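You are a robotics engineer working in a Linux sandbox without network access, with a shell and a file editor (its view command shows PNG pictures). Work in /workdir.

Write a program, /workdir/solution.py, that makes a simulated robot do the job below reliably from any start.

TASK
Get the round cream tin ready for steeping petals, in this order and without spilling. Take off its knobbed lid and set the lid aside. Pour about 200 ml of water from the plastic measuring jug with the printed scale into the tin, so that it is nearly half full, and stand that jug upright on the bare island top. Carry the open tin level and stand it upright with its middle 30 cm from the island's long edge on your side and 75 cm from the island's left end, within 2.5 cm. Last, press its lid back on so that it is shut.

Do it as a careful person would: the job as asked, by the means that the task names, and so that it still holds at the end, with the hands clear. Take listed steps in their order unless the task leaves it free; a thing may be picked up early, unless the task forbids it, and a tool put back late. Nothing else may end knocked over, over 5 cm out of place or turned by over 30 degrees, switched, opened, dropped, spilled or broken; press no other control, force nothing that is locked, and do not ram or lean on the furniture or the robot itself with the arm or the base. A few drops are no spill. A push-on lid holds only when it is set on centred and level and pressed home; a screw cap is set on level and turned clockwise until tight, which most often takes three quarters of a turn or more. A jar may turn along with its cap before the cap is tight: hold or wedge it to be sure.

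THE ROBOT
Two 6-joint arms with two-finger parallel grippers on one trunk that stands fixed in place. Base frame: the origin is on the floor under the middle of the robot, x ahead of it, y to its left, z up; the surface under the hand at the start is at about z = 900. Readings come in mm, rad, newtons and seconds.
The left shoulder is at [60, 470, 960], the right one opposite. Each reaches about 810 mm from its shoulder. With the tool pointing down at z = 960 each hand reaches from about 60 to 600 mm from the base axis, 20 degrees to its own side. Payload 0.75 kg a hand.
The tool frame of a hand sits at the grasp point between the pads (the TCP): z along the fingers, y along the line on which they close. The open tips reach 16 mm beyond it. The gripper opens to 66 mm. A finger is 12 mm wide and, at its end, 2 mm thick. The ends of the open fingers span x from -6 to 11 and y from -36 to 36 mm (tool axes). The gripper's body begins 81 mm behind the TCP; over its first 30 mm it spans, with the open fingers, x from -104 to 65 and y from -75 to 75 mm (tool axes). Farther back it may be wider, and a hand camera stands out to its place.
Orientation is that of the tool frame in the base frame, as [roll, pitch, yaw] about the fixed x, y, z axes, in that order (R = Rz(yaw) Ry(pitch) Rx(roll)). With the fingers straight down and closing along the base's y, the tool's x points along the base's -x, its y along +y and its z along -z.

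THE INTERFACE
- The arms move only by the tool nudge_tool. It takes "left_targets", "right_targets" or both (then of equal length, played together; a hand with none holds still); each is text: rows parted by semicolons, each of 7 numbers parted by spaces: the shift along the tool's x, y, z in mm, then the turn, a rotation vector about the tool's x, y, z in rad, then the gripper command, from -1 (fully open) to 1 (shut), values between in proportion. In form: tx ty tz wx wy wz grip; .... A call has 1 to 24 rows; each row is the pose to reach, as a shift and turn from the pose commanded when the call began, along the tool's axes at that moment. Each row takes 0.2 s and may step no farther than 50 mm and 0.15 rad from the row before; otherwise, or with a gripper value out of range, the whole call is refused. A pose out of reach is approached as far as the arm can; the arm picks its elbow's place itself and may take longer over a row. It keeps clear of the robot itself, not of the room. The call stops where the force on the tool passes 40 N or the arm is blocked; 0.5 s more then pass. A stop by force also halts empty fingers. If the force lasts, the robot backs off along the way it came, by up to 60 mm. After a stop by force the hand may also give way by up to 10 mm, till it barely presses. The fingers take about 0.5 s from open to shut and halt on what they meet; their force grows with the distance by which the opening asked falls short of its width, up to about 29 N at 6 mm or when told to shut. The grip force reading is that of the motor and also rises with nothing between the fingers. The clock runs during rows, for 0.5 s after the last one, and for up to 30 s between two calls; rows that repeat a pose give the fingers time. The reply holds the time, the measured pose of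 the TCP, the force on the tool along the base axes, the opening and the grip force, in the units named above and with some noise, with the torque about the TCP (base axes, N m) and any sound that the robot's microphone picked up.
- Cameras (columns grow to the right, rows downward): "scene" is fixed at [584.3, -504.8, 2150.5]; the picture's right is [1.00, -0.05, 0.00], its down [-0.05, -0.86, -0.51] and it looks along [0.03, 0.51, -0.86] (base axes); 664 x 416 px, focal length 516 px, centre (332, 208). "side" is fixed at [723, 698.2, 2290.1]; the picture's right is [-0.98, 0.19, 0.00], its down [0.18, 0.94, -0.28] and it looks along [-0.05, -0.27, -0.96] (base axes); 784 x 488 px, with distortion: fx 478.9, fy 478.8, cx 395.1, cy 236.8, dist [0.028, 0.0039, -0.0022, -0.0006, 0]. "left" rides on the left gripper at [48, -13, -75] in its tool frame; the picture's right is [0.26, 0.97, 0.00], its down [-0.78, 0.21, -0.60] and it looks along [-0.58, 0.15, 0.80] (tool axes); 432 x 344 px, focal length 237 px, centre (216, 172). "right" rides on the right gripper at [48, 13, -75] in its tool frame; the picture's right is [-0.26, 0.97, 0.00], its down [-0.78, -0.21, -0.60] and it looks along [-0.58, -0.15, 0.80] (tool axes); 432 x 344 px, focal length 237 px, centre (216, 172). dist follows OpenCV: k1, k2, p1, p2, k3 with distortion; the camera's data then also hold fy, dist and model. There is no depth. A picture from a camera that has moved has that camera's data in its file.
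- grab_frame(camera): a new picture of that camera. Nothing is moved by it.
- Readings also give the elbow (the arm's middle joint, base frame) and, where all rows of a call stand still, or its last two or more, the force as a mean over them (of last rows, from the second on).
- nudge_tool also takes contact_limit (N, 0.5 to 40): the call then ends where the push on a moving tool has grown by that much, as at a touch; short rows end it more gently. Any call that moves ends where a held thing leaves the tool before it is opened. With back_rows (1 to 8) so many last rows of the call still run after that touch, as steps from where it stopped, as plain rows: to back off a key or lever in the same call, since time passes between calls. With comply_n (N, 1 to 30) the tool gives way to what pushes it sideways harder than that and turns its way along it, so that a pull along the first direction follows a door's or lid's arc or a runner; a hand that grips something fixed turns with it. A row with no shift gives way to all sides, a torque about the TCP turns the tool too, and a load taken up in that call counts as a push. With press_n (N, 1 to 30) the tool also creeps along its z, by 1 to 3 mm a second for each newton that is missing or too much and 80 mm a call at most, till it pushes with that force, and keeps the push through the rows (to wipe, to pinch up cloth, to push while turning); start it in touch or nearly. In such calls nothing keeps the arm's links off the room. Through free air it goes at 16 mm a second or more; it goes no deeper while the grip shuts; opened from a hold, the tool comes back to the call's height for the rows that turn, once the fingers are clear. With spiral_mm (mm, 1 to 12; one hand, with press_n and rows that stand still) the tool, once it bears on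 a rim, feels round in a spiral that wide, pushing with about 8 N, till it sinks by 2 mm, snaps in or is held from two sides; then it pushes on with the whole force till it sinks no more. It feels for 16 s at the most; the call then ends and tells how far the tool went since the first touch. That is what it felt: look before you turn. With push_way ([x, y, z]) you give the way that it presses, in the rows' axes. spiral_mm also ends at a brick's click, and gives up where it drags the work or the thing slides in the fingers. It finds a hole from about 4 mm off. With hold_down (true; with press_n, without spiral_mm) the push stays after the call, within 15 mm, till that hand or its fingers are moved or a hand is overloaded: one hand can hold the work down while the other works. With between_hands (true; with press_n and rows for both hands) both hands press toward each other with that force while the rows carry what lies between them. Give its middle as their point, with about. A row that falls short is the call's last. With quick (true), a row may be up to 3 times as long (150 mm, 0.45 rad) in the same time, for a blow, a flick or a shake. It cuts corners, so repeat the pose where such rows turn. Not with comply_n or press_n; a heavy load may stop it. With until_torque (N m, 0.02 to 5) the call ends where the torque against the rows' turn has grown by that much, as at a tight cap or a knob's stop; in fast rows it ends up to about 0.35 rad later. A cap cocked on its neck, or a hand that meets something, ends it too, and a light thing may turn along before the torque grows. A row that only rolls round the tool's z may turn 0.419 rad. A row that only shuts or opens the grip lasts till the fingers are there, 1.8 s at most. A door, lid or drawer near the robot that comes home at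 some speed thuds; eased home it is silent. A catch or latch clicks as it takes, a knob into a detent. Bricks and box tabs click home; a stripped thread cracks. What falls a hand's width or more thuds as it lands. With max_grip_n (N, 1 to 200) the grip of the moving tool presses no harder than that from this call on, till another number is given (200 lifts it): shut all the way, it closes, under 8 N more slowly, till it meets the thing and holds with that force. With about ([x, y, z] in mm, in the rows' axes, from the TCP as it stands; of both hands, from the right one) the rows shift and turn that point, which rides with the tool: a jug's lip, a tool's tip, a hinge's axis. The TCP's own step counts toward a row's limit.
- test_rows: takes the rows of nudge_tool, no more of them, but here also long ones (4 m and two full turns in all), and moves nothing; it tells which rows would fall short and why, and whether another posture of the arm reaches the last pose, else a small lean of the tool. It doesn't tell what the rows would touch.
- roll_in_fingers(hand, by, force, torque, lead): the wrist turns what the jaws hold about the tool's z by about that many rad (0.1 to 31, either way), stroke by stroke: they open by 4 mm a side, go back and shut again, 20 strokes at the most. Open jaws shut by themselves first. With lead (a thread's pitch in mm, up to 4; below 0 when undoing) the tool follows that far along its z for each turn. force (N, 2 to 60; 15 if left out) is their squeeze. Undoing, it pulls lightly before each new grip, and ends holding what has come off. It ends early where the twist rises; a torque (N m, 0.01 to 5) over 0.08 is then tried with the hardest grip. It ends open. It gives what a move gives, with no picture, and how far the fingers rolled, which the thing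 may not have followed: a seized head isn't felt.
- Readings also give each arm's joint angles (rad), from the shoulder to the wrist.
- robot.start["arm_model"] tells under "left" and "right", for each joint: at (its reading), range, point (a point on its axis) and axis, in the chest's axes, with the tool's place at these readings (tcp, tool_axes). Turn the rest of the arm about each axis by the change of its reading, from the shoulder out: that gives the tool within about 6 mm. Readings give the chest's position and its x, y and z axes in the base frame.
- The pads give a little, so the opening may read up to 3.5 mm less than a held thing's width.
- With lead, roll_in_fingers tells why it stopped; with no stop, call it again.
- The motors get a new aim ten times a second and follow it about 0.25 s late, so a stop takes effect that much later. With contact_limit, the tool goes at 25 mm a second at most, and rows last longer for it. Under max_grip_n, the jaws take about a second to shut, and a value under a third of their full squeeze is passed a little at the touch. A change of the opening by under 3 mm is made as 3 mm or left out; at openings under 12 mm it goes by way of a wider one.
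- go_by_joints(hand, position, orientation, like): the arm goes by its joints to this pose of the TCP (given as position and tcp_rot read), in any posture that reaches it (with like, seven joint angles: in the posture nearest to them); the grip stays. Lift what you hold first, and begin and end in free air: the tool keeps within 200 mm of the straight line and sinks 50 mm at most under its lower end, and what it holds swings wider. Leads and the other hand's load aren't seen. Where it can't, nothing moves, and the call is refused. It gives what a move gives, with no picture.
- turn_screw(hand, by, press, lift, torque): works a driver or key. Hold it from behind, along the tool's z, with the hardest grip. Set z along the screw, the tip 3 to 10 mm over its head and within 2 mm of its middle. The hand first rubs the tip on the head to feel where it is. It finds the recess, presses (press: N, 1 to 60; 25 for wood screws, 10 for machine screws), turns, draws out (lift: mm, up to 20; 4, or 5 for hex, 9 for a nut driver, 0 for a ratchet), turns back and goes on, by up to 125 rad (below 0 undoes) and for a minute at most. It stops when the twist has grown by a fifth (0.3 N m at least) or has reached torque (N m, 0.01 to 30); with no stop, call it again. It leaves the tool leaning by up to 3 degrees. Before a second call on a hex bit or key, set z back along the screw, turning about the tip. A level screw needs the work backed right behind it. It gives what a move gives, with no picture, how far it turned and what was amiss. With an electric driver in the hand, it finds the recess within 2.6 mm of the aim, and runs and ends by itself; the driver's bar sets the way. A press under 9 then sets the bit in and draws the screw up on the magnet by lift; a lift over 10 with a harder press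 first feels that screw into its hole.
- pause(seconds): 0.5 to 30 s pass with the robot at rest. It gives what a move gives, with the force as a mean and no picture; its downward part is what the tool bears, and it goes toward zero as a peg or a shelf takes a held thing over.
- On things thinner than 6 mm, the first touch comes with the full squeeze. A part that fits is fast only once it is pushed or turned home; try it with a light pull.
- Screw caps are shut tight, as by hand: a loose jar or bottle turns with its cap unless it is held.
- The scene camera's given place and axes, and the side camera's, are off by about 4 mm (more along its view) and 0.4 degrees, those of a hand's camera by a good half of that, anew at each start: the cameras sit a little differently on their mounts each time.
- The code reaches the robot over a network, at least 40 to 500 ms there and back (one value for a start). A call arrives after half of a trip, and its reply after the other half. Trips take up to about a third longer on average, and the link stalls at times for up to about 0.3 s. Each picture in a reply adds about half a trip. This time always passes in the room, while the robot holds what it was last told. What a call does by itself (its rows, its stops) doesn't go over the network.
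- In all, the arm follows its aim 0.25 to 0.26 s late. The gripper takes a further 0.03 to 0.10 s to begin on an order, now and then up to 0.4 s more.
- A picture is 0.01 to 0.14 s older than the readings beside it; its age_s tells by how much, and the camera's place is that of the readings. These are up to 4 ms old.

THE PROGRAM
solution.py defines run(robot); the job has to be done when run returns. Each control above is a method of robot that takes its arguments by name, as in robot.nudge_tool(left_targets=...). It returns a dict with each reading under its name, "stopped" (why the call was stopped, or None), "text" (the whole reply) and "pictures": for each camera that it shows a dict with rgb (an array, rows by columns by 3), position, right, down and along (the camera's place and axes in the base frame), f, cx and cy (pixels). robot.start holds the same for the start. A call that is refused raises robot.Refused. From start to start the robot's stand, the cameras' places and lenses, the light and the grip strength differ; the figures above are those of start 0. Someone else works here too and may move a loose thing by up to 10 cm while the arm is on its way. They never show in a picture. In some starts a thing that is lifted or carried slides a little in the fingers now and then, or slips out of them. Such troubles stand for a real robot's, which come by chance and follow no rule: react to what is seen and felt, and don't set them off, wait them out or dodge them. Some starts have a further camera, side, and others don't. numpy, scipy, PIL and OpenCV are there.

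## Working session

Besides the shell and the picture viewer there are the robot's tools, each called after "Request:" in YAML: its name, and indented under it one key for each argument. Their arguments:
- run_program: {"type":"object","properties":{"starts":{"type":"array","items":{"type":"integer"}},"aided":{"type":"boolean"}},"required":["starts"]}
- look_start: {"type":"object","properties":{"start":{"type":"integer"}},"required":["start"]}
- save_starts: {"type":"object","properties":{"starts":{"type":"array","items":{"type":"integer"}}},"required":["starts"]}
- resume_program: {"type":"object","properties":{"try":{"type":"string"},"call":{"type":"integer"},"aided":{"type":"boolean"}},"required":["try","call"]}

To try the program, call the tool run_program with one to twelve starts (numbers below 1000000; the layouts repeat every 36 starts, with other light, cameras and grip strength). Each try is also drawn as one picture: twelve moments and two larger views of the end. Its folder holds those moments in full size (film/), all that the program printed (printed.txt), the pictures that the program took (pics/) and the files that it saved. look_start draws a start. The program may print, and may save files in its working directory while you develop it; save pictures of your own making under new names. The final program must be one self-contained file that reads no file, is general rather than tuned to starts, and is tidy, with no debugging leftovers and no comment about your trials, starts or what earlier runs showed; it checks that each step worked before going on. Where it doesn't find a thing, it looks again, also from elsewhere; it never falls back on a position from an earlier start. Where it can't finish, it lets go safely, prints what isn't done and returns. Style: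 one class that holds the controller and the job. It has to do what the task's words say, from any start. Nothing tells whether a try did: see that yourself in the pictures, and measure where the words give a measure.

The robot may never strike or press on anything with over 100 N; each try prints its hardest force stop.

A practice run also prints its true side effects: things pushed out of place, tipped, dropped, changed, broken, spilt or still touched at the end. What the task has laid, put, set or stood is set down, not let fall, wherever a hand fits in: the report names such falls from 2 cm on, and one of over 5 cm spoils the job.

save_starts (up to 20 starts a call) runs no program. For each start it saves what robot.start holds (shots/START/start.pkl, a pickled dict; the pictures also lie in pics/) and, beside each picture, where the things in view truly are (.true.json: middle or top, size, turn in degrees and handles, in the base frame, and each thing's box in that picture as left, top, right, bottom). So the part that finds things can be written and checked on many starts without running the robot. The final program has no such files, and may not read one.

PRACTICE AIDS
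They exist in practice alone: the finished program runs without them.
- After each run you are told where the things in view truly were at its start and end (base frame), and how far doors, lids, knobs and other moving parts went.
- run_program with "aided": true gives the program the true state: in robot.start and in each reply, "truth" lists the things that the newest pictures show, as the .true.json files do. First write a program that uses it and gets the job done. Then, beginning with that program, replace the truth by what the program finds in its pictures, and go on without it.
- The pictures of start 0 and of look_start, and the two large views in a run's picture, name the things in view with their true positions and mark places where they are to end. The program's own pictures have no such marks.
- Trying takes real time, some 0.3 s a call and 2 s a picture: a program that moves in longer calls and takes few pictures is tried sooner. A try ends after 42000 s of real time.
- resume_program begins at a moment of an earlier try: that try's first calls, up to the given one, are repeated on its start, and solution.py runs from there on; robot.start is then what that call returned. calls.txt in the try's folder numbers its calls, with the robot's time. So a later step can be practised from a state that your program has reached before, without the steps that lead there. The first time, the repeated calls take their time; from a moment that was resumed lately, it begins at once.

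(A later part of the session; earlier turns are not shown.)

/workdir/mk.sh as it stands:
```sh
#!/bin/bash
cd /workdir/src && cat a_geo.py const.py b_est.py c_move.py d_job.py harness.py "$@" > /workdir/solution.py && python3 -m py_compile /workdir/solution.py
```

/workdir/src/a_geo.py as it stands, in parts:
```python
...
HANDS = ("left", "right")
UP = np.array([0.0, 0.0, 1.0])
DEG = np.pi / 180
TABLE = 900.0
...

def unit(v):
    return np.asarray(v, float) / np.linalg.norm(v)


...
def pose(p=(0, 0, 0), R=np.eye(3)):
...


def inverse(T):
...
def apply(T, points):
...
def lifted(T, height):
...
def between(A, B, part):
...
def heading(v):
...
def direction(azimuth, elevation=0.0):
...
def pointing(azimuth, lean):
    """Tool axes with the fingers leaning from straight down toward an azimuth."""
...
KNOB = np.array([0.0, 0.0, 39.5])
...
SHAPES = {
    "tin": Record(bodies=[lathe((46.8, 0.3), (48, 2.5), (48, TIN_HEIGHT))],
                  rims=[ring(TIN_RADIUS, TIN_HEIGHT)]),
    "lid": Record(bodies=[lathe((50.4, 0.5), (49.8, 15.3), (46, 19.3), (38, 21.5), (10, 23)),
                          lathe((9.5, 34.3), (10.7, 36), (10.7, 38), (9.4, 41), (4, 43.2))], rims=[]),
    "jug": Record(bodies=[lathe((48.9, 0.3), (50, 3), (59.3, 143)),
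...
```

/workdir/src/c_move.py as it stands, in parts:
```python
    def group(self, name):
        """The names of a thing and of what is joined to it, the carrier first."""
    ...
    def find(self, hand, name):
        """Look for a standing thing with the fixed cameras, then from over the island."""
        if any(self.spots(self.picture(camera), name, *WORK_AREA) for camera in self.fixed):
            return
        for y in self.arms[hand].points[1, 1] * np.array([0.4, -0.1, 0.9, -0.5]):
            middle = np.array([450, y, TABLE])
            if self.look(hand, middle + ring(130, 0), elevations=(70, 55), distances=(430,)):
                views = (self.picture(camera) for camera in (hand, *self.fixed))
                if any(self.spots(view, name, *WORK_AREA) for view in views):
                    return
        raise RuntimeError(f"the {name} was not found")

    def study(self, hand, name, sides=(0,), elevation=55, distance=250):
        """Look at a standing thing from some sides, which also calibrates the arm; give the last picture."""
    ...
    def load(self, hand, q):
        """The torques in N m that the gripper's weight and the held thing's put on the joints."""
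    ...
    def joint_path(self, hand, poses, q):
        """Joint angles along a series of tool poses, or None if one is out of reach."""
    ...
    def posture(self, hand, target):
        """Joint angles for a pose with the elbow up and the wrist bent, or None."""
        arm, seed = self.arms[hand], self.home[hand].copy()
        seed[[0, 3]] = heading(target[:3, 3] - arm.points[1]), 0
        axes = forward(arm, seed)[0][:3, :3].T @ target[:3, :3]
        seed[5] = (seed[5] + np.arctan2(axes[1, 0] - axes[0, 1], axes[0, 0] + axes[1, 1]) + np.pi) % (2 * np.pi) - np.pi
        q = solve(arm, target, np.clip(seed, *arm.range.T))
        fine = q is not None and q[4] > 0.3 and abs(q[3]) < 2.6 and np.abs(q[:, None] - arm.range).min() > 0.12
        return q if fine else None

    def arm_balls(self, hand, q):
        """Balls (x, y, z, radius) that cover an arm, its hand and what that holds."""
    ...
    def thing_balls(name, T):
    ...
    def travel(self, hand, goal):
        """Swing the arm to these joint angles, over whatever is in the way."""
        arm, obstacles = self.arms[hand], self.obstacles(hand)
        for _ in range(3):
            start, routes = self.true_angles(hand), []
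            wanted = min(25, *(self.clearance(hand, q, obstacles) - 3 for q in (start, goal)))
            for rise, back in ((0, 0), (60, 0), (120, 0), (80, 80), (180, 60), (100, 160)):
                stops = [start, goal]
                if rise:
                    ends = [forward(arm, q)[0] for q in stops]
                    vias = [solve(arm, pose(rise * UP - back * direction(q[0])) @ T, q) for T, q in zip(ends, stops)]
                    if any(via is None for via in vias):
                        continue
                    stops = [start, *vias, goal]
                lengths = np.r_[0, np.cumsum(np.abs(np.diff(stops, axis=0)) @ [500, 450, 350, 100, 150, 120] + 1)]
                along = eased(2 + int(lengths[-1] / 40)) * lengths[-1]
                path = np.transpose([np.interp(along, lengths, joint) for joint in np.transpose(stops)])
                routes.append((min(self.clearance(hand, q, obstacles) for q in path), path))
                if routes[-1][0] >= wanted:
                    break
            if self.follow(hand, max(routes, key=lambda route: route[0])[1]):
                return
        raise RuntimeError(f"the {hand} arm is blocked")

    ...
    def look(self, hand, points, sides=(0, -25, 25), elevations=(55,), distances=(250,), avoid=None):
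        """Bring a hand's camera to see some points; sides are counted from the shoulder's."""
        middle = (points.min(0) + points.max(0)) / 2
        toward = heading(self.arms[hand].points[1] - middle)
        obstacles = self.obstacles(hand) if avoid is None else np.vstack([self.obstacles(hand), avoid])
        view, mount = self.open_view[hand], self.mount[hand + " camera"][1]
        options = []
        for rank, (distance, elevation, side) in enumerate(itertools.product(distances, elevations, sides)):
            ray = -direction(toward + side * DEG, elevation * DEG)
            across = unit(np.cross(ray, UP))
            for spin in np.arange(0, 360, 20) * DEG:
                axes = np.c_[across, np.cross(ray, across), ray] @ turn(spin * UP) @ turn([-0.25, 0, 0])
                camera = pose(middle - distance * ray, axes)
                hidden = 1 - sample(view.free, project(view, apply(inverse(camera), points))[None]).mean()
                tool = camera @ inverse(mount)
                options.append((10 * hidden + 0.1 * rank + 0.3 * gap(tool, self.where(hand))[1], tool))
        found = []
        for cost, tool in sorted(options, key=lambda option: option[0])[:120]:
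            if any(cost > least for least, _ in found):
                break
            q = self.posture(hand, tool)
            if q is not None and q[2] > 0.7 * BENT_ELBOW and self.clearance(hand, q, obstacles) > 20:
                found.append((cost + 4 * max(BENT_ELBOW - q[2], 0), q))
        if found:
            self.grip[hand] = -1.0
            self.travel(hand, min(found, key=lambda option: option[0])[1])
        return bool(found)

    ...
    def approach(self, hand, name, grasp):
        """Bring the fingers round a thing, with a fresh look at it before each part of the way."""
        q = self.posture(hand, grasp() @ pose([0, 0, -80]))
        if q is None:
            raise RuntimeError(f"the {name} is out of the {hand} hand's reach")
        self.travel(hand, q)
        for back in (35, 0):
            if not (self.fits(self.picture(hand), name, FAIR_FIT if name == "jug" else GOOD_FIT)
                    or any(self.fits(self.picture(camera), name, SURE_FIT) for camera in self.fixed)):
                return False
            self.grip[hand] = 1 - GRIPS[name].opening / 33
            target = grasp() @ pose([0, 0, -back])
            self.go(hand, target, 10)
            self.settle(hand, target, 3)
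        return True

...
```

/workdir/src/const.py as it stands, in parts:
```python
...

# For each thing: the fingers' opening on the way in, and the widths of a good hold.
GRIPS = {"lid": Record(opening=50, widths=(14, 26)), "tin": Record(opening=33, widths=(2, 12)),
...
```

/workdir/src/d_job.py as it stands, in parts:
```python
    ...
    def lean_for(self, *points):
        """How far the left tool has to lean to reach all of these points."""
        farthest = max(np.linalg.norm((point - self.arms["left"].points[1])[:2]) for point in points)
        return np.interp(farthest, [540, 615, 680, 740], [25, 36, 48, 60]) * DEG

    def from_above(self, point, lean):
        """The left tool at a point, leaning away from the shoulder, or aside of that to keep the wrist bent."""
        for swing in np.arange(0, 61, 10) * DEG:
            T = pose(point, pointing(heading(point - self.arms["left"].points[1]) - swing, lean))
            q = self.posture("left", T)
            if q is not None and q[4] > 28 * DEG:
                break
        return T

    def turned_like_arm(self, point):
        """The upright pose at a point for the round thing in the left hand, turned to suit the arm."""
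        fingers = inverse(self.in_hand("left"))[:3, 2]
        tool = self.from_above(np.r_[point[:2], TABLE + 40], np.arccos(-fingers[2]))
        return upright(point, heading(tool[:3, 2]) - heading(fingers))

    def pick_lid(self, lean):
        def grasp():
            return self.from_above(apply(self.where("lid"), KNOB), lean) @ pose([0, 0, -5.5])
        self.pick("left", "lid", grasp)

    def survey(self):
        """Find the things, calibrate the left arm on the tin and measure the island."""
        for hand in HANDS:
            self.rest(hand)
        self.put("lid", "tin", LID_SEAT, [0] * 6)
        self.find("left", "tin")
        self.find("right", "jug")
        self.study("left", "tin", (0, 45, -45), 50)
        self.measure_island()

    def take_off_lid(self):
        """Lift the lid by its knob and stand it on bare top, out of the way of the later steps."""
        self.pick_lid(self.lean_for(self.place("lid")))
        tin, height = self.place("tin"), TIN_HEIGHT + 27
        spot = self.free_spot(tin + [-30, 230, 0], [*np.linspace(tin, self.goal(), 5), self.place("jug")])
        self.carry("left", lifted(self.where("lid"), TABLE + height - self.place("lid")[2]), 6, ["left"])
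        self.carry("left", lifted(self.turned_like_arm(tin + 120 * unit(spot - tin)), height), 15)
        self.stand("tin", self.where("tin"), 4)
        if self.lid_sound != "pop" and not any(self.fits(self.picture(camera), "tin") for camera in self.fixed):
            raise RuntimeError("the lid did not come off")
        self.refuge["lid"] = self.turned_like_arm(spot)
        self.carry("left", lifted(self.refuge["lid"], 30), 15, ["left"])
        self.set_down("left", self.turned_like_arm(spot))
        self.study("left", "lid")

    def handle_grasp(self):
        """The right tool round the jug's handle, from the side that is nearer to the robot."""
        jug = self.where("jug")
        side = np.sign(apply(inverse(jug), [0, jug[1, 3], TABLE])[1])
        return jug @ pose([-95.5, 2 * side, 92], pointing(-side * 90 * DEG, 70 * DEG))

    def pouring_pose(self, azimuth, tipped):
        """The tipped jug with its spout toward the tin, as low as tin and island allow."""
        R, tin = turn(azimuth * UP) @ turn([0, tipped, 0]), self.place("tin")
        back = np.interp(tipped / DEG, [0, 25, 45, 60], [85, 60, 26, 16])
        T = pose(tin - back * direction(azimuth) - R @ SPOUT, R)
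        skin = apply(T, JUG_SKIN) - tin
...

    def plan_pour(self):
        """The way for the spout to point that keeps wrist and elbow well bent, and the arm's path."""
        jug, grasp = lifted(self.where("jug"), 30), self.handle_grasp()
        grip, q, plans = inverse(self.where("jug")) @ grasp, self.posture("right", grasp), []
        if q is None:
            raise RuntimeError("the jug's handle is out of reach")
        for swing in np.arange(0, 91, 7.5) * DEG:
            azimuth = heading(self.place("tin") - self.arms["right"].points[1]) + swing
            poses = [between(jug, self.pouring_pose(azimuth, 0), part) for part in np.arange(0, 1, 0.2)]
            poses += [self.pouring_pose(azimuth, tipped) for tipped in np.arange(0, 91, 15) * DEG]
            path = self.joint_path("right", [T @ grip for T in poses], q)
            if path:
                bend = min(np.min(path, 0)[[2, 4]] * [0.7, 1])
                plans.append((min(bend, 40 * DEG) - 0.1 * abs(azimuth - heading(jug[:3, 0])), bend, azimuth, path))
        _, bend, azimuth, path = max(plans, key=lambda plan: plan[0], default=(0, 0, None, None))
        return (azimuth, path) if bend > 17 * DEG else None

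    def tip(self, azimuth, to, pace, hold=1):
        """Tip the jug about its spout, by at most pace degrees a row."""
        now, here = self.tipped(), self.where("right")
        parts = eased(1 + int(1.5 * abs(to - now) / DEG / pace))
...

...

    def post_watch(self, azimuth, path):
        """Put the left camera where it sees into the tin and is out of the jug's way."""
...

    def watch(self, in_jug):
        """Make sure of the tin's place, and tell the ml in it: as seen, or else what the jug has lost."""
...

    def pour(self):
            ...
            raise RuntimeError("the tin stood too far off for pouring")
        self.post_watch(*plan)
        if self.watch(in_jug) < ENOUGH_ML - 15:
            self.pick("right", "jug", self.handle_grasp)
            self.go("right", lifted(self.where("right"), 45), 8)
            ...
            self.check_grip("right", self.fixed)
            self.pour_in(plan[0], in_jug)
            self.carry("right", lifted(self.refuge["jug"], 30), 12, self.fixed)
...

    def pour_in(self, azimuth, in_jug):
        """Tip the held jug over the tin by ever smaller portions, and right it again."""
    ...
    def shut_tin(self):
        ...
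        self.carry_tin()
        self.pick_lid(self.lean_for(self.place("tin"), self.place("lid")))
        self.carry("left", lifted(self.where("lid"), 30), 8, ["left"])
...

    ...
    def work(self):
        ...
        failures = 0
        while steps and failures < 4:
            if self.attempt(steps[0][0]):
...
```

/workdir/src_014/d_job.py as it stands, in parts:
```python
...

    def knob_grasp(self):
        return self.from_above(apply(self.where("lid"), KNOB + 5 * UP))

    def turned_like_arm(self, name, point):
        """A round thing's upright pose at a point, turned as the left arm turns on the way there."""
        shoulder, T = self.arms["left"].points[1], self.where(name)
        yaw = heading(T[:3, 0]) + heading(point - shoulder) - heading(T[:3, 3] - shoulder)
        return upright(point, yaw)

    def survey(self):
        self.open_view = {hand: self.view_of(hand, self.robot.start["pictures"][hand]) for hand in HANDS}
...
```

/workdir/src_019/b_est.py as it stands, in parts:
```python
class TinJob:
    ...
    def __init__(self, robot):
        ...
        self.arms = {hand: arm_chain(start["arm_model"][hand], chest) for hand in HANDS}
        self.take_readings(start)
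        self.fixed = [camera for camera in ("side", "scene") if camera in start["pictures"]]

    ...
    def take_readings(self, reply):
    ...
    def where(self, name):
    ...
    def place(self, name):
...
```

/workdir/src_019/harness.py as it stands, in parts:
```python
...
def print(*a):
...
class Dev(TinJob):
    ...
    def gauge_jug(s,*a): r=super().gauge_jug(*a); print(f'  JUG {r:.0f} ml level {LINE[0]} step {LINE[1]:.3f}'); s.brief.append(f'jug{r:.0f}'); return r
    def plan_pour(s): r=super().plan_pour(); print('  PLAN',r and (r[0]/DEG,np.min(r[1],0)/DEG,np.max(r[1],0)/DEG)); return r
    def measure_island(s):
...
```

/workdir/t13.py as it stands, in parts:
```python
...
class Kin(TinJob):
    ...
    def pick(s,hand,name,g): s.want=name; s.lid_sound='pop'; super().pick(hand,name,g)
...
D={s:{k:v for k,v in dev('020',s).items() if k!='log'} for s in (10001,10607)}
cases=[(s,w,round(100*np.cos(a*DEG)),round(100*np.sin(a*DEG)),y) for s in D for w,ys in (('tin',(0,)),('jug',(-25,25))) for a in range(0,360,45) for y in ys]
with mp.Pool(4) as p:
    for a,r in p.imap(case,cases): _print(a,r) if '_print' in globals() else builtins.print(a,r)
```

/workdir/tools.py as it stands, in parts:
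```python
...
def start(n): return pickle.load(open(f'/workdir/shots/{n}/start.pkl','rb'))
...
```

```bash
cd /workdir && python3 - <<'E'
p='src/d_job.py'; s=open(p).read()
def rep(a,b,new):
    global s
    i=s.index(a); k=s.index(b,i); s=s[:i]+new+s[k:]
s=s.replace("np.interp(farthest, [540, 615, 680, 740], [25, 36, 48, 60])","np.interp(farthest, [540, 615, 690, 760], [25, 36, 46, 54])")
rep('        for swing in np.arange(0, 61, 10) * DEG:','    def turned_like_arm','''        options = []
        for swing in np.arange(0, 61, 10) * DEG:
            T = pose(point, pointing(heading(point - self.shoulder["left"]) - swing, lean))
            q = self.posture("left", T)
            options.append((0 if q is None else min(q[4], 28 * DEG), T))
        return best(options)

''')
rep('    def handle_grasp','    def pouring_pose','''    def handle_grasp(self, lean):
        """The right tool round the jug's handle, from the side that is nearer to the robot."""
        jug = self.where("jug")
        side = np.sign(apply(inverse(jug), [0, jug[1, 3], TABLE])[1])
        return jug @ pose([-95.5, 2 * side, 92], pointing(-side * 90 * DEG, lean))

''')
rep('    def plan_pour','    def tip(','''    def plan_pour(self):
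        """The tool's lean, the spout's heading and the arm's path for a pour with wrist and elbow well bent."""
        jug = lifted(self.where("jug"), 30)
        for lean in np.array([70, 55, 42]) * DEG:
            grasp, plans = self.handle_grasp(lean), []
            grip, q = inverse(self.where("jug")) @ grasp, self.posture("right", grasp @ WAY_IN)
            for swing in np.arange(0, 91, 7.5) * DEG if q is not None else ():
                azimuth = heading(self.place("tin") - self.shoulder["right"]) + swing
                poses = [between(jug, self.pouring_pose(azimuth, 0), part) for part in np.arange(0, 1, 0.2)]
                poses += [self.pouring_pose(azimuth, tipped) for tipped in np.arange(0, 91, 15) * DEG]
                path = self.joint_path("right", [T @ grip for T in poses], q)
                bend = min(np.min(path, 0)[[2, 4]] * [0.7, 1]) if path else 0
                if bend > 17 * DEG:
                    merit = min(bend, 40 * DEG) - 0.1 * abs(azimuth - heading(jug[:3, 0]))
                    plans.append((merit, Record(lean=lean, azimuth=azimuth, path=path)))
            if plans:
                return best(plans)
        return None

''')
rep('    def post_watch','    def watch(','''    def post_watch(self, plan):
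        """Put the left camera where it sees into the tin and is out of the jug's way."""
        swept = np.vstack([self.arm_balls("right", q) for q in plan.path]
                          + [self.thing_balls("jug", self.pouring_pose(plan.azimuth, a * DEG)) for a in (0, 40, 80)])
        tin = apply(self.where("tin"), SHAPES["tin"].bodies[0][::4])
        lip = apply(self.pouring_pose(plan.azimuth, 65 * DEG), SHAPES["jug"].rims[0][::4])
        facing = (plan.azimuth - heading(self.shoulder["left"] - self.place("tin"))) / DEG
        for sides, distances in (((60, 45, 30, -60, 15), (260, 290)), ((30, 15, 0, -15, -30), (260, 320, 380))):
            if self.look("left", np.vstack([tin, lip]), facing + np.array(sides), (50,), distances, swept):
                return
        raise RuntimeError("the left camera can't be brought to watch the tin")

''')
s=s.replace('self.post_watch(*plan)','self.post_watch(plan)').replace('self.pick("right", "jug", self.handle_grasp)','self.pick("right", "jug", lambda: self.handle_grasp(plan.lean))').replace('self.pour_in(plan[0], in_jug)','self.pour_in(plan.azimuth, in_jug)')
import re
s=re.sub(r'self\.arms\[("?\w+"?)\]\.points\[1\]',r'self.shoulder[\1]',s)
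open(p,'w').write(s)

p='src/c_move.py'; s=open(p).read()
s=re.sub(r'self\.arms\[("?\w+"?)\]\.points\[1\]',r'self.shoulder[\1]',s)
s=s.replace('self.arms[hand].points[1, 1]','self.shoulder[hand][1]').replace('heading(target[:3, 3] - arm.points[1])','heading(target[:3, 3] - self.shoulder[hand])')
s=s.replace('grasp() @ pose([0, 0, -80])','grasp() @ WAY_IN')
s=s.replace('max(routes, key=lambda route: route[0])[1]','best(routes)')
s=s.replace('''        shoulder = self.shoulder[hand]
        azimuth = -np.sign(shoulder[1]) * 30 * DEG
        self.travel(hand, self.posture(hand, pose(shoulder + 300 * direction(azimuth) + 220 * UP, pointing(azimuth, 0.2))))
''','''        azimuth = -np.sign(self.shoulder[hand][1]) * 30 * DEG
        point = self.shoulder[hand] + 300 * direction(azimuth) + 220 * UP
        self.travel(hand, self.posture(hand, pose(point, pointing(azimuth, 0.2))))
''')
open(p,'w').write(s)

p='src/b_est.py'; s=open(p).read()
s=s.replace('''        self.take_readings(start)
''','''        self.shoulder = {hand: self.arms[hand].points[1] for hand in HANDS}
        self.take_readings(start)
''',1)
open(p,'w').write(s)

p='src/a_geo.py'; s=open(p).read()
s=s.replace('''def unit(v):''','''def best(options):
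    """Of (merit, thing) pairs, the first thing with the most merit."""
    return max(options, key=lambda option: option[0])[1]


def unit(v):''',1)
open(p,'w').write(s)

p='src/const.py'; s=open(p).read()
s=s.replace('''# For each thing: the fingers''','''WAY_IN = pose([0, 0, -80.0])  # from a grasp to the pose from which it is approached

# For each thing: the fingers''')
open(p,'w').write(s)

p='src/harness.py'; s=open(p).read()
s=s.replace("r and (r[0]/DEG,np.min(r[1],0)/DEG,np.max(r[1],0)/DEG)","r and (r.lean/DEG,r.azimuth/DEG,np.min(r.path,0)/DEG,np.max(r.path,0)/DEG)")
open(p,'w').write(s)
E
sed -i 's/(-25,25))) for a in range(0,360,45) for y in ys\]/(-25,0,25))) for a in range(0,360,45) for y in ys]/; s/mp.Pool(4)/mp.Pool(2)/; s/{j.tr}/{[t[:60] for t in j.tr[:2]]} {len(j.tr)}/' t13.py
time OMP_NUM_THREADS=1 python3 t13.py > a.txt 2>&1; grep -v "\[\] 0\|overlap" a.txt | cut -c1-250; echo; awk '/elbow/{for(i=1;i<NF;i++){if($i=="elbow"&&$(i+1)<38)print; else if($i=="wrist"&&$(i+1)<20)print}}' a.txt | cut -c1-100
```

```text
(10001, 'tin', 71, 71, 0) elbow 29 wrist 20 arms 56 off 0 ml 198 lidspot [460. 368.] ['pour: the tin stood too far off for pouring'] 1
(10001, 'tin', 0, 100, 0) elbow 44 wrist 25 arms 56 off 0 ml 198 lidspot [388. 400.] ['pour: the tin stood too far off for pouring'] 1

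(10001, 'tin', 100, 0, 0) elbow 32 wrist 19 arms 56 off 0 ml 198 lidspot [444. 356.] [] 0
(10001, 'tin', 100, 0, 0) elbow 32 wrist 19 arms 56 off 0 ml 198 lidspot [444. 356.] [] 0
(10001, 'tin', 71, 71, 0) elbow 29 wrist 20 arms 56 off 0 ml 198 lidspot [460. 368.] ['pour: the tin
(10001, 'jug', 71, 71, 25) elbow 45 wrist 14 arms 59 off 0 ml 198 lidspot [384. 304.] [] 0
(10001, 'jug', -71, 71, -25) elbow 36 wrist 31 arms 66 off 0 ml 198 lidspot [384. 304.] [] 0
(10607, 'tin', 71, -71, 0) elbow 28 wrist 3 arms 75 off 0 ml 198 lidspot [360. 156.] [] 0
(10607, 'tin', 71, -71, 0) elbow 28 wrist 3 arms 75 off 0 ml 198 lidspot [360. 156.] [] 0
(10607, 'jug', 100, 0, 25) elbow 34 wrist 13 arms 75 off 0 ml 198 lidspot [420. 248.] [] 0
(10607, 'jug', 100, 0, 25) elbow 34 wrist 13 arms 75 off 0 ml 198 lidspot [420. 248.] [] 0
(10607, 'jug', -71, 71, 25) elbow 58 wrist 17 arms 65 off 0 ml 198 lidspot [420. 248.] [] 0
(10607, 'jug', -71, -71, 25) elbow 58 wrist 18 arms 75 off 0 ml 198 lidspot [420. 248.] [] 0
(10607, 'jug', 0, -100, 25) elbow 58 wrist 18 arms 75 off 0 ml 198 lidspot [420. 248.] [] 0
(10607, 'jug', 71, -71, 0) elbow 43 wrist 15 arms 71 off 0 ml 198 lidspot [420. 248.] [] 0
(10607, 'jug', 71, -71, 25) elbow 56 wrist 18 arms 75 off 0 ml 198 lidspot [420. 248.] [] 0
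real	1m49.657s
user	3m7.518s
sys	0m0.429s
```

```bash
cd /workdir && python3 - <<'E'
p='src/d_job.py'; s=open(p).read()
i=s.index('    def pick_lid'); k=s.index('    def survey')
s=s[:i]+'''    def knob_grasp(self):
        """The left tool round the lid's knob, at a lean with which it also reaches the tin."""
        lean = self.lean_for(self.place("lid"), self.place("tin"))
        return self.from_above(apply(self.where("lid"), KNOB), lean) @ pose([0, 0, -5.5])

    def pick_lid(self):
        self.study("left", "lid")
        self.pick("left", "lid", self.knob_grasp)

'''+s[k:]
s=s.replace('self.pick_lid(self.lean_for(self.place("lid")))','self.pick_lid()').replace('self.pick_lid(self.lean_for(self.place("tin"), self.place("lid")))','self.pick_lid()')
s=s.replace('while steps and failures < 4:','while steps and failures < 6:')
open(p,'w').write(s)
E
cat > src/shift.py <<'E'
DRY=1
NOSIDE=lambda st: int(np.asarray(st['pictures']['scene']['rgb']).sum())%3==0
class Shift(Dev):
    def __init__(s,robot):
        super().__init__(robot); s.shifted=set(); s.rng=np.random.default_rng(int(np.asarray(robot.start['pictures']['scene']['rgb']).sum())); s.kind=s.rng.integers(2)
    def shift(s,key,name,low=15,high=100):
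        if key in s.shifted: return
        s.shifted.add(key); d=s.rng.uniform(low,high)*direction(s.rng.uniform(0,2*np.pi)); s.x[s.slot[name]][:3]+=d; print('  !! SHIFT',key,name,d); s.brief.append(f'{key}{d[:2].round()}')
    def approach(s,hand,name,grasp):
        s.shift(name+('' if name!='lid' else 'on' if s.mount['lid'][0] else 'off'),s.group(name)[0]); return super().approach(hand,name,grasp)
    def tip(s,*a,**k):
        super().tip(*a,**k)
        if s.kind: s.shift('pour','tin')
    def see_tin(s):
        if not s.kind: s.shift('goal','island',30,50)
        super().see_tin()
JOB=Shift
E
./mk.sh shift.py
```

```text
(no output)
```

Request:
run_program:
  starts: [11001,11102,11203,11304,11405,11506]
  aided: true

```text
start 11001: the program ran to its end; ended at 520 s after 231 calls; force stops 0; side effects: none; picture: runs/021_start11001/film.png
truly, at the start (base frame, mm): petal tin middle [410.0, 70.0, 940.0], turned -90.0 degrees; measuring jug middle [410.0, -165.0, 972.0], turned -90.0 degrees; island top top [710.0, 350.0, 900.0], turned -90.0 degrees; lid middle [410.0, 70.0, 988.0], turned -90.0 degrees; rose petal middle [336.0, -574.0, 903.0], turned -19.0 degrees; rose middle [420.0, -566.0, 926.0], turned -106.0 degrees; stem offcut middle [356.0, -620.0, 902.0], turned 175.0 degrees; short rose middle [468.0, -473.0, 932.0], turned -130.0 degrees; rose middle [442.0, -566.0, 925.0], turned -119.0 degrees; rose middle [476.0, -580.0, 942.0], turned -130.0 degrees; rose middle [446.0, -602.0, 920.0], turned -133.0 degrees; rose middle [488.0, -620.0, 929.0], turned -131.0 degrees; rose leaf middle [444.0, -689.0, 902.0], turned -101.0 degrees; rose leaf middle [490.0, -658.0, 902.0], turned 96.0 degrees; rose middle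 [505.0, -615.0, 928.0], turned -138.0 degrees; rose leaf middle [547.0, -622.0, 901.0], turned -46.0 degrees
truly, at the end (base frame, mm): petal tin middle [552.0, 233.0, 940.0], turned -88.0 degrees; measuring jug middle [403.0, -88.0, 972.0], turned -130.0 degrees; island top top [710.0, 350.0, 900.0], turned -90.0 degrees; lid middle [552.0, 233.0, 988.0], turned -65.0 degrees; rose middle [420.0, -566.0, 926.0], turned -106.0 degrees; short rose middle [468.0, -473.0, 932.0], turned -130.0 degrees; rose middle [476.0, -580.0, 942.0], turned -130.0 degrees; rose middle [442.0, -566.0, 925.0], turned -119.0 degrees; rose leaf middle [540.0, 337.0, 901.0], turned 76.0 degrees; rose leaf middle [545.0, -183.0, 902.0], turned -61.0 degrees; rose middle [446.0, -602.0, 920.0], turned -133.0 degrees; rose petal middle [587.0, -448.0, 902.0], turned 149.0 degrees; rose middle [488.0, -620.0, 929.0], turned -131.0 degrees; petal bowl middle [630.0, 380.0, 934.0], turned -90.0 degrees; rose petal middle [612.0, -404.0, 902.0], turned -4.0 degrees; stem offcut middle [612.0, -222.0, 903.0], turned -124.0 degrees
truly, parts that move: kitchen scale tare button slides from 0 (shut) to 2 (open) mm: -0 at the start, -0 to -0 on the way, -0 at the end
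trouble: the tin is no longer on its place
done
BRIEF noside lidon[-22.  -3.] jug321 jug[27. 82.] jug321 tin[46. 24.] lidoff[-14. -47.] goal[-4. 31.]

start 11102: the program ran to its end; ended at 378 s after 192 calls; force stops 0; side effects: none; picture: runs/021_start11102/film.png
truly, at the start (base frame, mm): petal tin middle [410.0, -30.0, 940.0], turned -90.0 degrees; measuring jug middle [410.0, -265.0, 972.0], turned -90.0 degrees; island top top [710.0, 250.0, 900.0], turned -90.0 degrees; lid middle [410.0, -30.0, 988.0], turned -90.0 degrees; rose middle [420.0, -666.0, 926.0], turned -106.0 degrees; short rose middle [468.0, -573.0, 932.0], turned -130.0 degrees; rose petal middle [336.0, -674.0, 903.0], turned -19.0 degrees; rose middle [442.0, -666.0, 925.0], turned -119.0 degrees; rose middle [476.0, -680.0, 942.0], turned -130.0 degrees; rose middle [446.0, -702.0, 920.0], turned -133.0 degrees; rose middle [488.0, -720.0, 929.0], turned -131.0 degrees; rose petal middle [587.0, -548.0, 902.0], turned 149.0 degrees; rose leaf middle [545.0, -283.0, 902.0], turned -61.0 degrees; rose middle [505.0, -715.0, 928.0], turned -138.0 degrees; rose petal middle [612.0, -504.0, 902.0], turned -4.0 degrees; rose leaf middle [540.0, 237.0, 901.0], turned 76.0 degrees
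truly, at the end (base frame, mm): petal tin middle [553.0, 94.0, 940.0], turned -81.0 degrees; measuring jug middle [411.0, -266.0, 972.0], turned -89.0 degrees; island top top [710.0, 250.0, 900.0], turned -90.0 degrees; lid middle [553.0, 94.0, 988.0], turned -71.0 degrees; rose leaf middle [545.0, -283.0, 902.0], turned -61.0 degrees; rose leaf middle [540.0, 237.0, 901.0], turned 76.0 degrees; rose middle [420.0, -666.0, 926.0], turned -106.0 degrees; short rose middle [468.0, -573.0, 932.0], turned -130.0 degrees; rose petal middle [568.0, -184.0, 903.0], turned 19.0 degrees; petal bowl middle [630.0, 280.0, 934.0], turned -90.0 degrees; stem offcut middle [612.0, -322.0, 903.0], turned -124.0 degrees; rose middle [476.0, -680.0, 942.0], turned -130.0 degrees; rose middle [442.0, -666.0, 925.0], turned -119.0 degrees; gift card middle [580.0, 480.0, 900.0], turned -86.0 degrees; bud vase middle [400.0, 650.0, 975.0], turned -90.0 degrees; rose petal middle [612.0, -504.0, 902.0], turned -4.0 degrees
trouble: the tin is no longer where it stood
done
BRIEF lidon[ 66. -54.] jug321 jug[-26. -60.] pour[ -7. -50.] jug321 tin[-67.  46.] lidoff[-31. -18.]

start 11203: the program ran to its end; ended at 407 s after 225 calls; force stops 0; side effects: none; picture: runs/021_start11203/film.png
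truly, at the start (base frame, mm): petal tin middle [410.0, 70.0, 940.0], turned -90.0 degrees; measuring jug middle [410.0, -165.0, 972.0], turned -90.0 degrees; island top top [710.0, 350.0, 900.0], turned -90.0 degrees; lid middle [410.0, 70.0, 988.0], turned -90.0 degrees; rose petal middle [336.0, -574.0, 903.0], turned -19.0 degrees; rose middle [420.0, -566.0, 926.0], turned -106.0 degrees; stem offcut middle [356.0, -620.0, 902.0], turned 175.0 degrees; short rose middle [468.0, -473.0, 932.0], turned -130.0 degrees; rose middle [442.0, -566.0, 925.0], turned -119.0 degrees; rose middle [476.0, -580.0, 942.0], turned -130.0 degrees; rose middle [446.0, -602.0, 920.0], turned -133.0 degrees; rose middle [488.0, -620.0, 929.0], turned -131.0 degrees; rose leaf middle [444.0, -689.0, 902.0], turned -101.0 degrees; rose leaf middle [490.0, -658.0, 902.0], turned 96.0 degrees; rose middle [505.0, -615.0, 928.0], turned -138.0 degrees; rose petal middle [587.0, -448.0, 902.0], turned 149.0 degrees
truly, at the end (base frame, mm): petal tin middle [554.0, 246.0, 940.0], turned -83.0 degrees; measuring jug middle [410.0, -168.0, 972.0], turned -89.0 degrees; island top top [710.0, 350.0, 900.0], turned -90.0 degrees; lid middle [554.0, 246.0, 988.0], turned -67.0 degrees; rose middle [420.0, -566.0, 926.0], turned -106.0 degrees; short rose middle [468.0, -473.0, 932.0], turned -130.0 degrees; rose leaf middle [540.0, 337.0, 901.0], turned 76.0 degrees; rose middle [476.0, -580.0, 942.0], turned -130.0 degrees; rose middle [442.0, -566.0, 925.0], turned -119.0 degrees; rose middle [446.0, -602.0, 920.0], turned -133.0 degrees; rose leaf middle [545.0, -183.0, 902.0], turned -61.0 degrees; petal bowl middle [630.0, 380.0, 934.0], turned -90.0 degrees; rose petal middle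 [587.0, -448.0, 902.0], turned 149.0 degrees; rose middle [488.0, -620.0, 929.0], turned -131.0 degrees; rose petal middle [612.0, -404.0, 902.0], turned -4.0 degrees; stem offcut middle [612.0, -222.0, 903.0], turned -124.0 degrees
truly, parts that move: kitchen scale tare button slides from 0 (shut) to 2 (open) mm: -0 at the start, -0 to -0 on the way, -0 at the end
trouble: the tin is no longer on its place
done
BRIEF noside lidon[-50. -24.] jug321 jug[ 2. 29.] jug321 tin[-9. 99.] lidoff[ -6. -17.] goal[-7. 36.]

start 11304: the program ran to its end; ended at 419 s after 230 calls; force stops 0; side effects: none; picture: runs/021_start11304/film.png
truly, at the start (base frame, mm): petal tin middle [410.0, 70.0, 940.0], turned -90.0 degrees; measuring jug middle [410.0, -165.0, 972.0], turned -90.0 degrees; island top top [710.0, 350.0, 900.0], turned -90.0 degrees; lid middle [410.0, 70.0, 988.0], turned -90.0 degrees; rose petal middle [336.0, -574.0, 903.0], turned -19.0 degrees; rose middle [420.0, -566.0, 926.0], turned -106.0 degrees; short rose middle [468.0, -473.0, 932.0], turned -130.0 degrees; stem offcut middle [356.0, -620.0, 902.0], turned 175.0 degrees; rose middle [442.0, -566.0, 925.0], turned -119.0 degrees; rose middle [476.0, -580.0, 942.0], turned -130.0 degrees; rose middle [446.0, -602.0, 920.0], turned -133.0 degrees; rose middle [488.0, -620.0, 929.0], turned -131.0 degrees; rose leaf middle [444.0, -689.0, 902.0], turned -101.0 degrees; rose leaf middle [490.0, -658.0, 902.0], turned 96.0 degrees; rose middle [505.0, -615.0, 928.0], turned -138.0 degrees; rose leaf middle [547.0, -622.0, 901.0], turned -46.0 degrees
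truly, at the end (base frame, mm): petal tin middle [563.0, 159.0, 940.0], turned -94.0 degrees; measuring jug middle [410.0, -162.0, 972.0], turned -90.0 degrees; island top top [710.0, 350.0, 900.0], turned -90.0 degrees; lid middle [563.0, 159.0, 988.0], turned -65.0 degrees; rose middle [420.0, -566.0, 926.0], turned -106.0 degrees; short rose middle [468.0, -473.0, 932.0], turned -130.0 degrees; rose leaf middle [540.0, 337.0, 901.0], turned 76.0 degrees; rose middle [476.0, -580.0, 942.0], turned -130.0 degrees; rose middle [442.0, -566.0, 925.0], turned -119.0 degrees; rose middle [446.0, -602.0, 920.0], turned -133.0 degrees; rose leaf middle [545.0, -183.0, 902.0], turned -61.0 degrees; petal bowl middle [630.0, 380.0, 934.0], turned -90.0 degrees; rose petal middle [587.0, -448.0, 902.0], turned 149.0 degrees; rose middle [488.0, -620.0, 929.0], turned -131.0 degrees; rose petal middle [612.0, -404.0, 902.0], turned -4.0 degrees; stem offcut middle [612.0, -222.0, 903.0], turned -124.0 degrees
truly, parts that move: kitchen scale tare button slides from 0 (shut) to 2 (open) mm: -0 at the start, -0 to -0 on the way, -0 at the end
trouble: the tin is no longer on its place
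done
BRIEF noside lidon[41. 21.] jug321 jug[-50. -52.] jug321 tin[ 16. -31.] lidoff[29. 23.] goal[  7. -36.]

start 11405: the program ran to its end; ended at 452 s after 194 calls; force stops 0; side effects: none; picture: runs/021_start11405/film.png
truly, at the start (base frame, mm): petal tin middle [410.0, 70.0, 940.0], turned -90.0 degrees; measuring jug middle [410.0, -165.0, 972.0], turned -90.0 degrees; island top top [710.0, 350.0, 900.0], turned -90.0 degrees; lid middle [410.0, 70.0, 988.0], turned -90.0 degrees; rose petal middle [336.0, -574.0, 903.0], turned -19.0 degrees; rose middle [420.0, -566.0, 926.0], turned -106.0 degrees; stem offcut middle [356.0, -620.0, 902.0], turned 175.0 degrees; short rose middle [468.0, -473.0, 932.0], turned -130.0 degrees; rose middle [442.0, -566.0, 925.0], turned -119.0 degrees; rose middle [476.0, -580.0, 942.0], turned -130.0 degrees; rose middle [446.0, -602.0, 920.0], turned -133.0 degrees; rose middle [488.0, -620.0, 929.0], turned -131.0 degrees; rose leaf middle [490.0, -658.0, 902.0], turned 96.0 degrees; rose leaf middle [540.0, 337.0, 901.0], turned 76.0 degrees; rose middle [505.0, -615.0, 928.0], turned -138.0 degrees; rose leaf middle [547.0, -622.0, 901.0], turned -46.0 degrees
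truly, at the end (base frame, mm): petal tin middle [559.0, 201.0, 940.0], turned -80.0 degrees; measuring jug middle [411.0, -163.0, 972.0], turned -89.0 degrees; island top top [710.0, 350.0, 900.0], turned -90.0 degrees; lid middle [559.0, 201.0, 988.0], turned -67.0 degrees; rose middle [420.0, -566.0, 926.0], turned -106.0 degrees; short rose middle [468.0, -473.0, 932.0], turned -130.0 degrees; rose middle [476.0, -580.0, 942.0], turned -130.0 degrees; rose middle [442.0, -566.0, 925.0], turned -119.0 degrees; rose leaf middle [540.0, 337.0, 901.0], turned 76.0 degrees; rose middle [446.0, -602.0, 920.0], turned -133.0 degrees; rose leaf middle [545.0, -183.0, 902.0], turned -61.0 degrees; petal bowl middle [630.0, 380.0, 934.0], turned -90.0 degrees; rose petal middle [587.0, -448.0, 902.0], turned 149.0 degrees; rose middle [488.0, -620.0, 929.0], turned -131.0 degrees; rose petal middle [612.0, -404.0, 902.0], turned -4.0 degrees; stem offcut middle [612.0, -222.0, 903.0], turned -124.0 degrees
truly, parts that move: kitchen scale tare button slides from 0 (shut) to 2 (open) mm: -0 at the start, -0 to -0 on the way, -0 at the end
trouble: the tin is no longer where it stood
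done
BRIEF lidon[ 1. 94.] jug321 jug[ 12. -36.] pour[ 8. 36.] jug321 tin[-8. 76.] lidoff[-30.   7.]

start 11506: the program ran to its end; ended at 444 s after 191 calls; force stops 0; side effects: none; picture: runs/021_start11506/film.png
truly, at the start (base frame, mm): petal tin middle [410.0, 70.0, 940.0], turned -90.0 degrees; measuring jug middle [410.0, -165.0, 972.0], turned -90.0 degrees; island top top [710.0, 350.0, 900.0], turned -90.0 degrees; lid middle [410.0, 70.0, 988.0], turned -90.0 degrees; rose petal middle [336.0, -574.0, 903.0], turned -19.0 degrees; rose middle [420.0, -566.0, 926.0], turned -106.0 degrees; stem offcut middle [356.0, -620.0, 902.0], turned 175.0 degrees; short rose middle [468.0, -473.0, 932.0], turned -130.0 degrees; rose middle [442.0, -566.0, 925.0], turned -119.0 degrees; rose middle [476.0, -580.0, 942.0], turned -130.0 degrees; rose middle [446.0, -602.0, 920.0], turned -133.0 degrees; rose middle [488.0, -620.0, 929.0], turned -131.0 degrees; rose leaf middle [444.0, -689.0, 902.0], turned -101.0 degrees; rose leaf middle [490.0, -658.0, 902.0], turned 96.0 degrees; rose leaf middle [540.0, 337.0, 901.0], turned 76.0 degrees; rose middle [505.0, -615.0, 928.0], turned -138.0 degrees
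truly, at the end (base frame, mm): petal tin middle [560.0, 201.0, 940.0], turned -76.0 degrees; measuring jug middle [413.0, -166.0, 972.0], turned -87.0 degrees; island top top [710.0, 350.0, 900.0], turned -90.0 degrees; lid middle [560.0, 201.0, 988.0], turned -69.0 degrees; rose middle [420.0, -566.0, 926.0], turned -106.0 degrees; short rose middle [468.0, -473.0, 932.0], turned -130.0 degrees; rose leaf middle [540.0, 337.0, 901.0], turned 76.0 degrees; rose middle [476.0, -580.0, 942.0], turned -130.0 degrees; rose middle [442.0, -566.0, 925.0], turned -119.0 degrees; rose middle [446.0, -602.0, 920.0], turned -133.0 degrees; rose leaf middle [545.0, -183.0, 902.0], turned -61.0 degrees; petal bowl middle [630.0, 380.0, 934.0], turned -90.0 degrees; rose petal middle [587.0, -448.0, 902.0], turned 149.0 degrees; rose middle [488.0, -620.0, 929.0], turned -131.0 degrees; rose petal middle [612.0, -404.0, 902.0], turned -4.0 degrees; stem offcut middle [612.0, -222.0, 903.0], turned -124.0 degrees
truly, parts that move: kitchen scale tare button slides from 0 (shut) to 2 (open) mm: -0 at the start, -0 to -0 on the way, -0 at the end
trouble: the tin is no longer where it stood
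done
BRIEF noside lidon[-41. -50.] jug321 jug[-5. 92.] pour[-20. -32.] jug321 tin[ 62. -74.] lidoff[ 42. -62.]
```

```bash
cd /workdir && awk '/SHIFT jug/,/== carry_tin call/' runs/021_start11001/log.txt | cut -c1-175 | head -48; python3 - <<'E'
import pickle,numpy as np
d=pickle.load(open('/workdir/runs/021_start11001/dev.pkl','rb')); last=None
for i,(n,kw,rep) in enumerate(d['log']):
    for t in rep.get('truth') or []:
        if t['name']=='measuring jug':
            c=(t['centre'],t['yaw'],t['tilt'])
            if c!=last: print(i+1,n,c); last=c
E
```

```text
  !! SHIFT jug jug [26.6 82.2  0. ]
c67 right [ 360.7 -161.3 1018.5] err [ 0.2 -0.6 -0.9] 0.2deg F [0.  1.9 5.8] w 65.8 J35 [119.6  63.4]
  #25 c68 fit right NO q=0.42 shown=0.30 jug [437.8 -80.4 972.5] tilt 0.0 yaw 90 ERR [35.8 12.6  0.5] tilt 0
  #26 c69 fit scene NO q=0.12 shown=0.99 jug [437.8 -80.4 972.5] tilt 0.0 yaw 90 ERR [35.8 12.6  0.5] tilt 0
c70 right [ 309.2 -160.6 1068.4] err [-0.5  0.9 -1.5] 0.6deg F [ 2.8 -0.9 -9.7] w 66.0 J35 [117.8  72.3]
c72 right [ 366.  -123.  1114.2] err [-0.9  0.3  0.6] 0.3deg F [-12.9 -15.9 -12.3] w 66.0 J35 [60.6 94.6]
  #27 c73 fit right NO q=0.17 shown=0.98 jug [437.8 -80.4 972.5] tilt 0.0 yaw 90 ERR [35.8 12.6  0.5] tilt 0
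  #28 c73 search right ok q=0.89 shown=0.72 jug [401.3 -91.9 972.5] tilt 0.0 yaw 50 ERR [-0.7  1.1  0.5] tilt 0
c74 right [ 342.7 -139.5 1113.6] err [ 0.3 -1.1 -0.5] 0.2deg F [13.5 16.5 10.6] w 66.0 J35 [70.8 89.8]
  #29 c75 fit right ok q=0.92 shown=0.96 jug [401.5 -92.1 972.5] tilt 0.0 yaw 50 ERR [-0.5  0.9  0.5] tilt 0
c77 right [ 290.4 -102.8 1019.8] err [-0.2  0.9  0.4] 0.2deg F [1.7 3.5 5.1] w 66.0 J35 [ 75.5 110.5]
  #30 c78 fit right ok q=0.68 shown=0.27 jug [402.2 -91.9 972.5] tilt 0.0 yaw 50 ERR [0.2 1.1 0.5] tilt 0
c79 right [ 322.8 -129.6 1002.9] err [-0.8  1.4 -1.1] 0.2deg F [ 3.7 21.7 -2.5] w 27.0 J35 [ 83.1 104.4]
  #31 c80 fit right ok q=0.68 shown=0.14 jug [402.2 -91.9 972.5] tilt 0.0 yaw 50 ERR [0.2 1.1 0.5] tilt 0
c81 right [ 348.5 -152.2  991.5] err [-0.3  0.  -0.5] 0.1deg F [ 4.9 19.6 -3.1] w 27.0 J35 [88.1 99.7]
c82 fingers right 0 -> 9.0
c83 right [ 349.9 -151.8 1037.5] err [1.2 0.9 1.2] 0.2deg F [  0.4  -0.3 -14.4] w 8.8 J35 [ 84.1 103. ]
  #32 c84 fit scene ok q=0.89 shown=0.88 jug [ 402.5  -94.1 1008.2] tilt 4.7 yaw 50 ERR [ 2.5 -2.1 11.2] tilt 5
== pour_in call 83 t=207.3
  #33 c85 fit left ok q=0.83 shown=0.91 tin [410.9  71.4 940. ] tilt 0.0 ERR [0.9 1.4 0. ] tilt 0
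  TIN 0 ml level 37.75 step 0.003 tipped 3.8 spout [ 52.3 -99.7 173.9]
c87 right [ 458.2 -174.8 1025. ] err [-1.5 -1.   2.7] 0.3deg F [10.7 15.6 -8. ] w 8.8 J35 [120.   37.2]
c88 right [ 446.6 -115.3 1093.3] err [-0.7  1.  -0.5] 0.2deg F [ -8.  -15.9  -7.4] w 8.8 J35 [98.1 57.6]
  #34 c89 fit left ok q=0.84 shown=0.91 tin [411.   71.4 940. ] tilt 0.0 ERR [1.  1.4 0. ] tilt 0
  TIN 0 ml level 11.25 step 0.002 tipped 40.6 spout [  5.8 -31.9 123.7]
  #35 c90 fit scene ok q=0.92 shown=0.84 jug [ 440.7  -78.2 1013.2] tilt 41.1 yaw 102 ERR [ 1.7  1.8 -0.8] tilt 41
  #36 c91 fit left ok q=0.67 shown=0.61 jug [ 440.4  -79.  1015. ] tilt 41.3 yaw 102 ERR [ 1.4 -0.   1. ] tilt 41
c92 right [ 440.5  -74.5 1114.1] err [-1.2  0.8 -0.2] 0.5deg F [ -7.2 -19.1  -2.4] w 8.8 J35 [86.1 64.7]
  #37 c93 fit left ok q=0.83 shown=0.92 tin [412.   70.7 940. ] tilt 0.0 ERR [2.  0.7 0. ] tilt 0
  TIN 0 ml level 12.25 step 0.003 tipped 54.2 spout [  1.9 -17.8 104.8]
  #38 c94 fit scene ok q=0.85 shown=0.86 jug [ 437.8  -53.4 1029.8] tilt 53.7 yaw 103 ERR [ 1.8  1.6 -0.2] tilt 53
  #39 c95 fit left ok q=0.82 shown=0.76 jug [ 438.1  -53.8 1031.5] tilt 53.5 yaw 103 ERR [2.1 0.2 1.5] tilt 53
c96 right [ 445.9 -108.6 1102.3] err [-0.9 -1.1  1.3] 0.2deg F [ 9.7 19.1 -0.1] w 8.5 J35 [96.3 58.6]
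c97 right [ 460.7 -173.7 1029.2] err [-0.4 -0.  -2.8] 0.7deg F [-0.1  2.4  3.4] w 8.8 J35 [119.  38.]
c99 right [ 347.7 -148.2 1033.6] err [-1.1  1.8 -0.5] 0.2deg F [ -3.  -16.9   0.5] w 8.8 J35 [ 85.1 103.7]
  #40 c100 fit scene ok q=0.94 shown=0.87 jug [ 401.5  -87.8 1003.8] tilt 0.5 yaw 49 ERR [ 1.5 -1.8  5.8] tilt 0
c101 right [ 349.7 -152.2 1015.7] err [0.5 0.8 1.1] 0.2deg F [-0.4  3.2  0.7] w 8.8 J35 [ 88.2 101.3]
c102 right [ 349.7 -153.5 1007. ] err [ 0.5 -0.5  8.4] 1.6deg F [-2.6  3.1 10.4] w 8.8 J35 [ 89.2 100.8]
c103 fingers right 27 -> 26.8
c104 right [ 308.7 -119.6 1068.8] err [-0.3 -0.3 -1.2] 0.4deg F [ 0.5 -1.7 -8.6] w 26.8 J35 [ 77.1 110.8]
c106 right [ 373.  -193.4 1142.2] err [ 0.7  0.1 -0.2] 0.2deg F [13.8  6.7  6.7] w 65.8 J35 [98.4 63.6]
  #41 c107 fit right ok q=0.92 shown=0.99 jug [404.1 -87.8 972.5] tilt 0.0 yaw 50 ERR [1.1 0.2 0.5] tilt 0
  JUG 321 ml level 43.25 step 0.041
c109 right [ 319.7 -319.8 1181.4] err [-0.1  0.2  1.4] 0.1deg F [ 1.1  0.5 -7.9] w 65.8 J35 [ 82.3 101. ]
  #42 c110 fit left ok q=0.86 shown=0.92 tin [412.3  70.  940. ] tilt 0.0 ERR [ 2.3 -0.   0. ] tilt 0
  TIN 0 ml level 64.25 step 0.003 tipped -0.0 spout [ 46.7 -92.9 144. ]
== carry_tin call 109 t=266.6
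1 go_by_joints ([410.0, -165.0, 972.0], -90.0, 0)
66 nudge_tool ([406.0, -119.0, 972.0], -115.0, 0)
67 nudge_tool ([402.0, -93.0, 973.0], -130.0, 0)
68 grab_frame ([402.0, -93.0, 972.0], -130.0, 0)
82 nudge_tool ([402.0, -93.0, 973.0], -130.0, 0)
83 nudge_tool ([400.0, -92.0, 997.0], -130.0, 5)
86 nudge_tool ([443.0, -97.0, 990.0], -78.0, 1)
87 nudge_tool ([443.0, -98.0, 990.0], -78.0, 1)
88 nudge_tool ([439.0, -80.0, 1014.0], -78.0, 41)
91 grab_frame ([439.0, -79.0, 1014.0], -78.0, 41)
92 nudge_tool ([436.0, -55.0, 1030.0], -79.0, 53)
95 grab_frame ([436.0, -54.0, 1030.0], -79.0, 53)
96 nudge_tool ([440.0, -71.0, 1024.0], -80.0, 41)
97 nudge_tool ([445.0, -94.0, 994.0], -78.0, 1)
98 nudge_tool ([400.0, -87.0, 998.0], -131.0, 0)
100 grab_frame ([400.0, -86.0, 998.0], -131.0, 0)
101 nudge_tool ([401.0, -90.0, 979.0], -130.0, 1)
102 nudge_tool ([402.0, -90.0, 974.0], -130.0, 2)
103 nudge_tool ([403.0, -88.0, 972.0], -130.0, 0)
```

```bash
cd /workdir && ./final.sh && wc -l solution.py && awk 'length>118{print FILENAME":"FNR": "length": "$0}' src/a_geo.py src/const.py src/b_est.py src/c_move.py src/d_job.py; python3 -m pyflakes solution.py 2>&1 | head; python3 - <<'E'
import ast,re
s=open('/workdir/solution.py').read(); t=ast.parse(s)
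names=[n.name for n in ast.walk(t) if isinstance(n,ast.FunctionDef)]+[x.id for n in t.body if isinstance(n,ast.Assign) for tg in n.targets for x in ast.walk(tg) if isinstance(x,ast.Name)]
print([n for n in names if len(re.findall(r'\b'+n+r'\b',s))<2])
attrs=set(re.findall(r'self\.(\w+)',s)); print([a for a in attrs if len(re.findall(r'self\.'+a+r'\b',s))<2 and 'def '+a not in s])
E
```

```text
1341 solution.py
src/b_est.py:141: 126:                                     front=name == "lid" and k == 1, top=body[:, 2].max() if shape.rims and not k else np.inf))
src/b_est.py:155: 120:                 hides = not other.rim and names[other.owner] != "island" and (not item.rim or other.owner != item.owner)
src/b_est.py:171: 121:         slope = np.stack([project(view, local + 0.1 * axis) - project(view, local) for axis in camera[:3, :3]], -1) / 0.1
src/c_move.py:47: 125:             if not self.look(hand, points, side + np.array([0, -15, 15, -side]), (elevation, 38), (distance, distance + 70)):
src/c_move.py:89: 122:             text = "; ".join(" ".join(f"{v:.4f}" for v in (*T[:3, 3], *rotvec(T[:3, :3]), self.grip[hand])) for T in rows)
src/c_move.py:152: 119:             if self.trace(hand, [between(here, target, part) for part in eased(count)], touching=touching) or touching:
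src/c_move.py:166: 120:         seed[5] = (seed[5] + np.arctan2(axes[1, 0] - axes[0, 1], axes[0, 0] + axes[1, 1]) + np.pi) % (2 * np.pi) - np.pi
src/c_move.py:338: 120:             poses = [between(here, back, part) for part in eased(6)] + [between(back, above, part) for part in eased(5)]
src/d_job.py:16: 119:         bare = seen & (np.abs(colour - brightness[..., None]).max(2) < 0.07) & (brightness > -0.6) & (brightness < 0.3)
src/d_job.py:289: 120:         if not any(self.sees(self.picture(camera), "tin") for camera in ("right", *self.fixed)) or self.off_goal() > 18:
src/d_job.py:307: 129:         self.look("right", apply(self.where("tin"), lathe((50, 0), (50, 125))), (0, -15, 15, -30, 30), (30, 22), (300, 360, 420))
src/d_job.py:334: 125:                 self.call("nudge_tool", left_targets="; ".join(["0 0 0 0 0 0 1"] * 10), press_n=force, push_way=way.tolist())
python3.13: No module named pyflakes
['__init__']
[]
```

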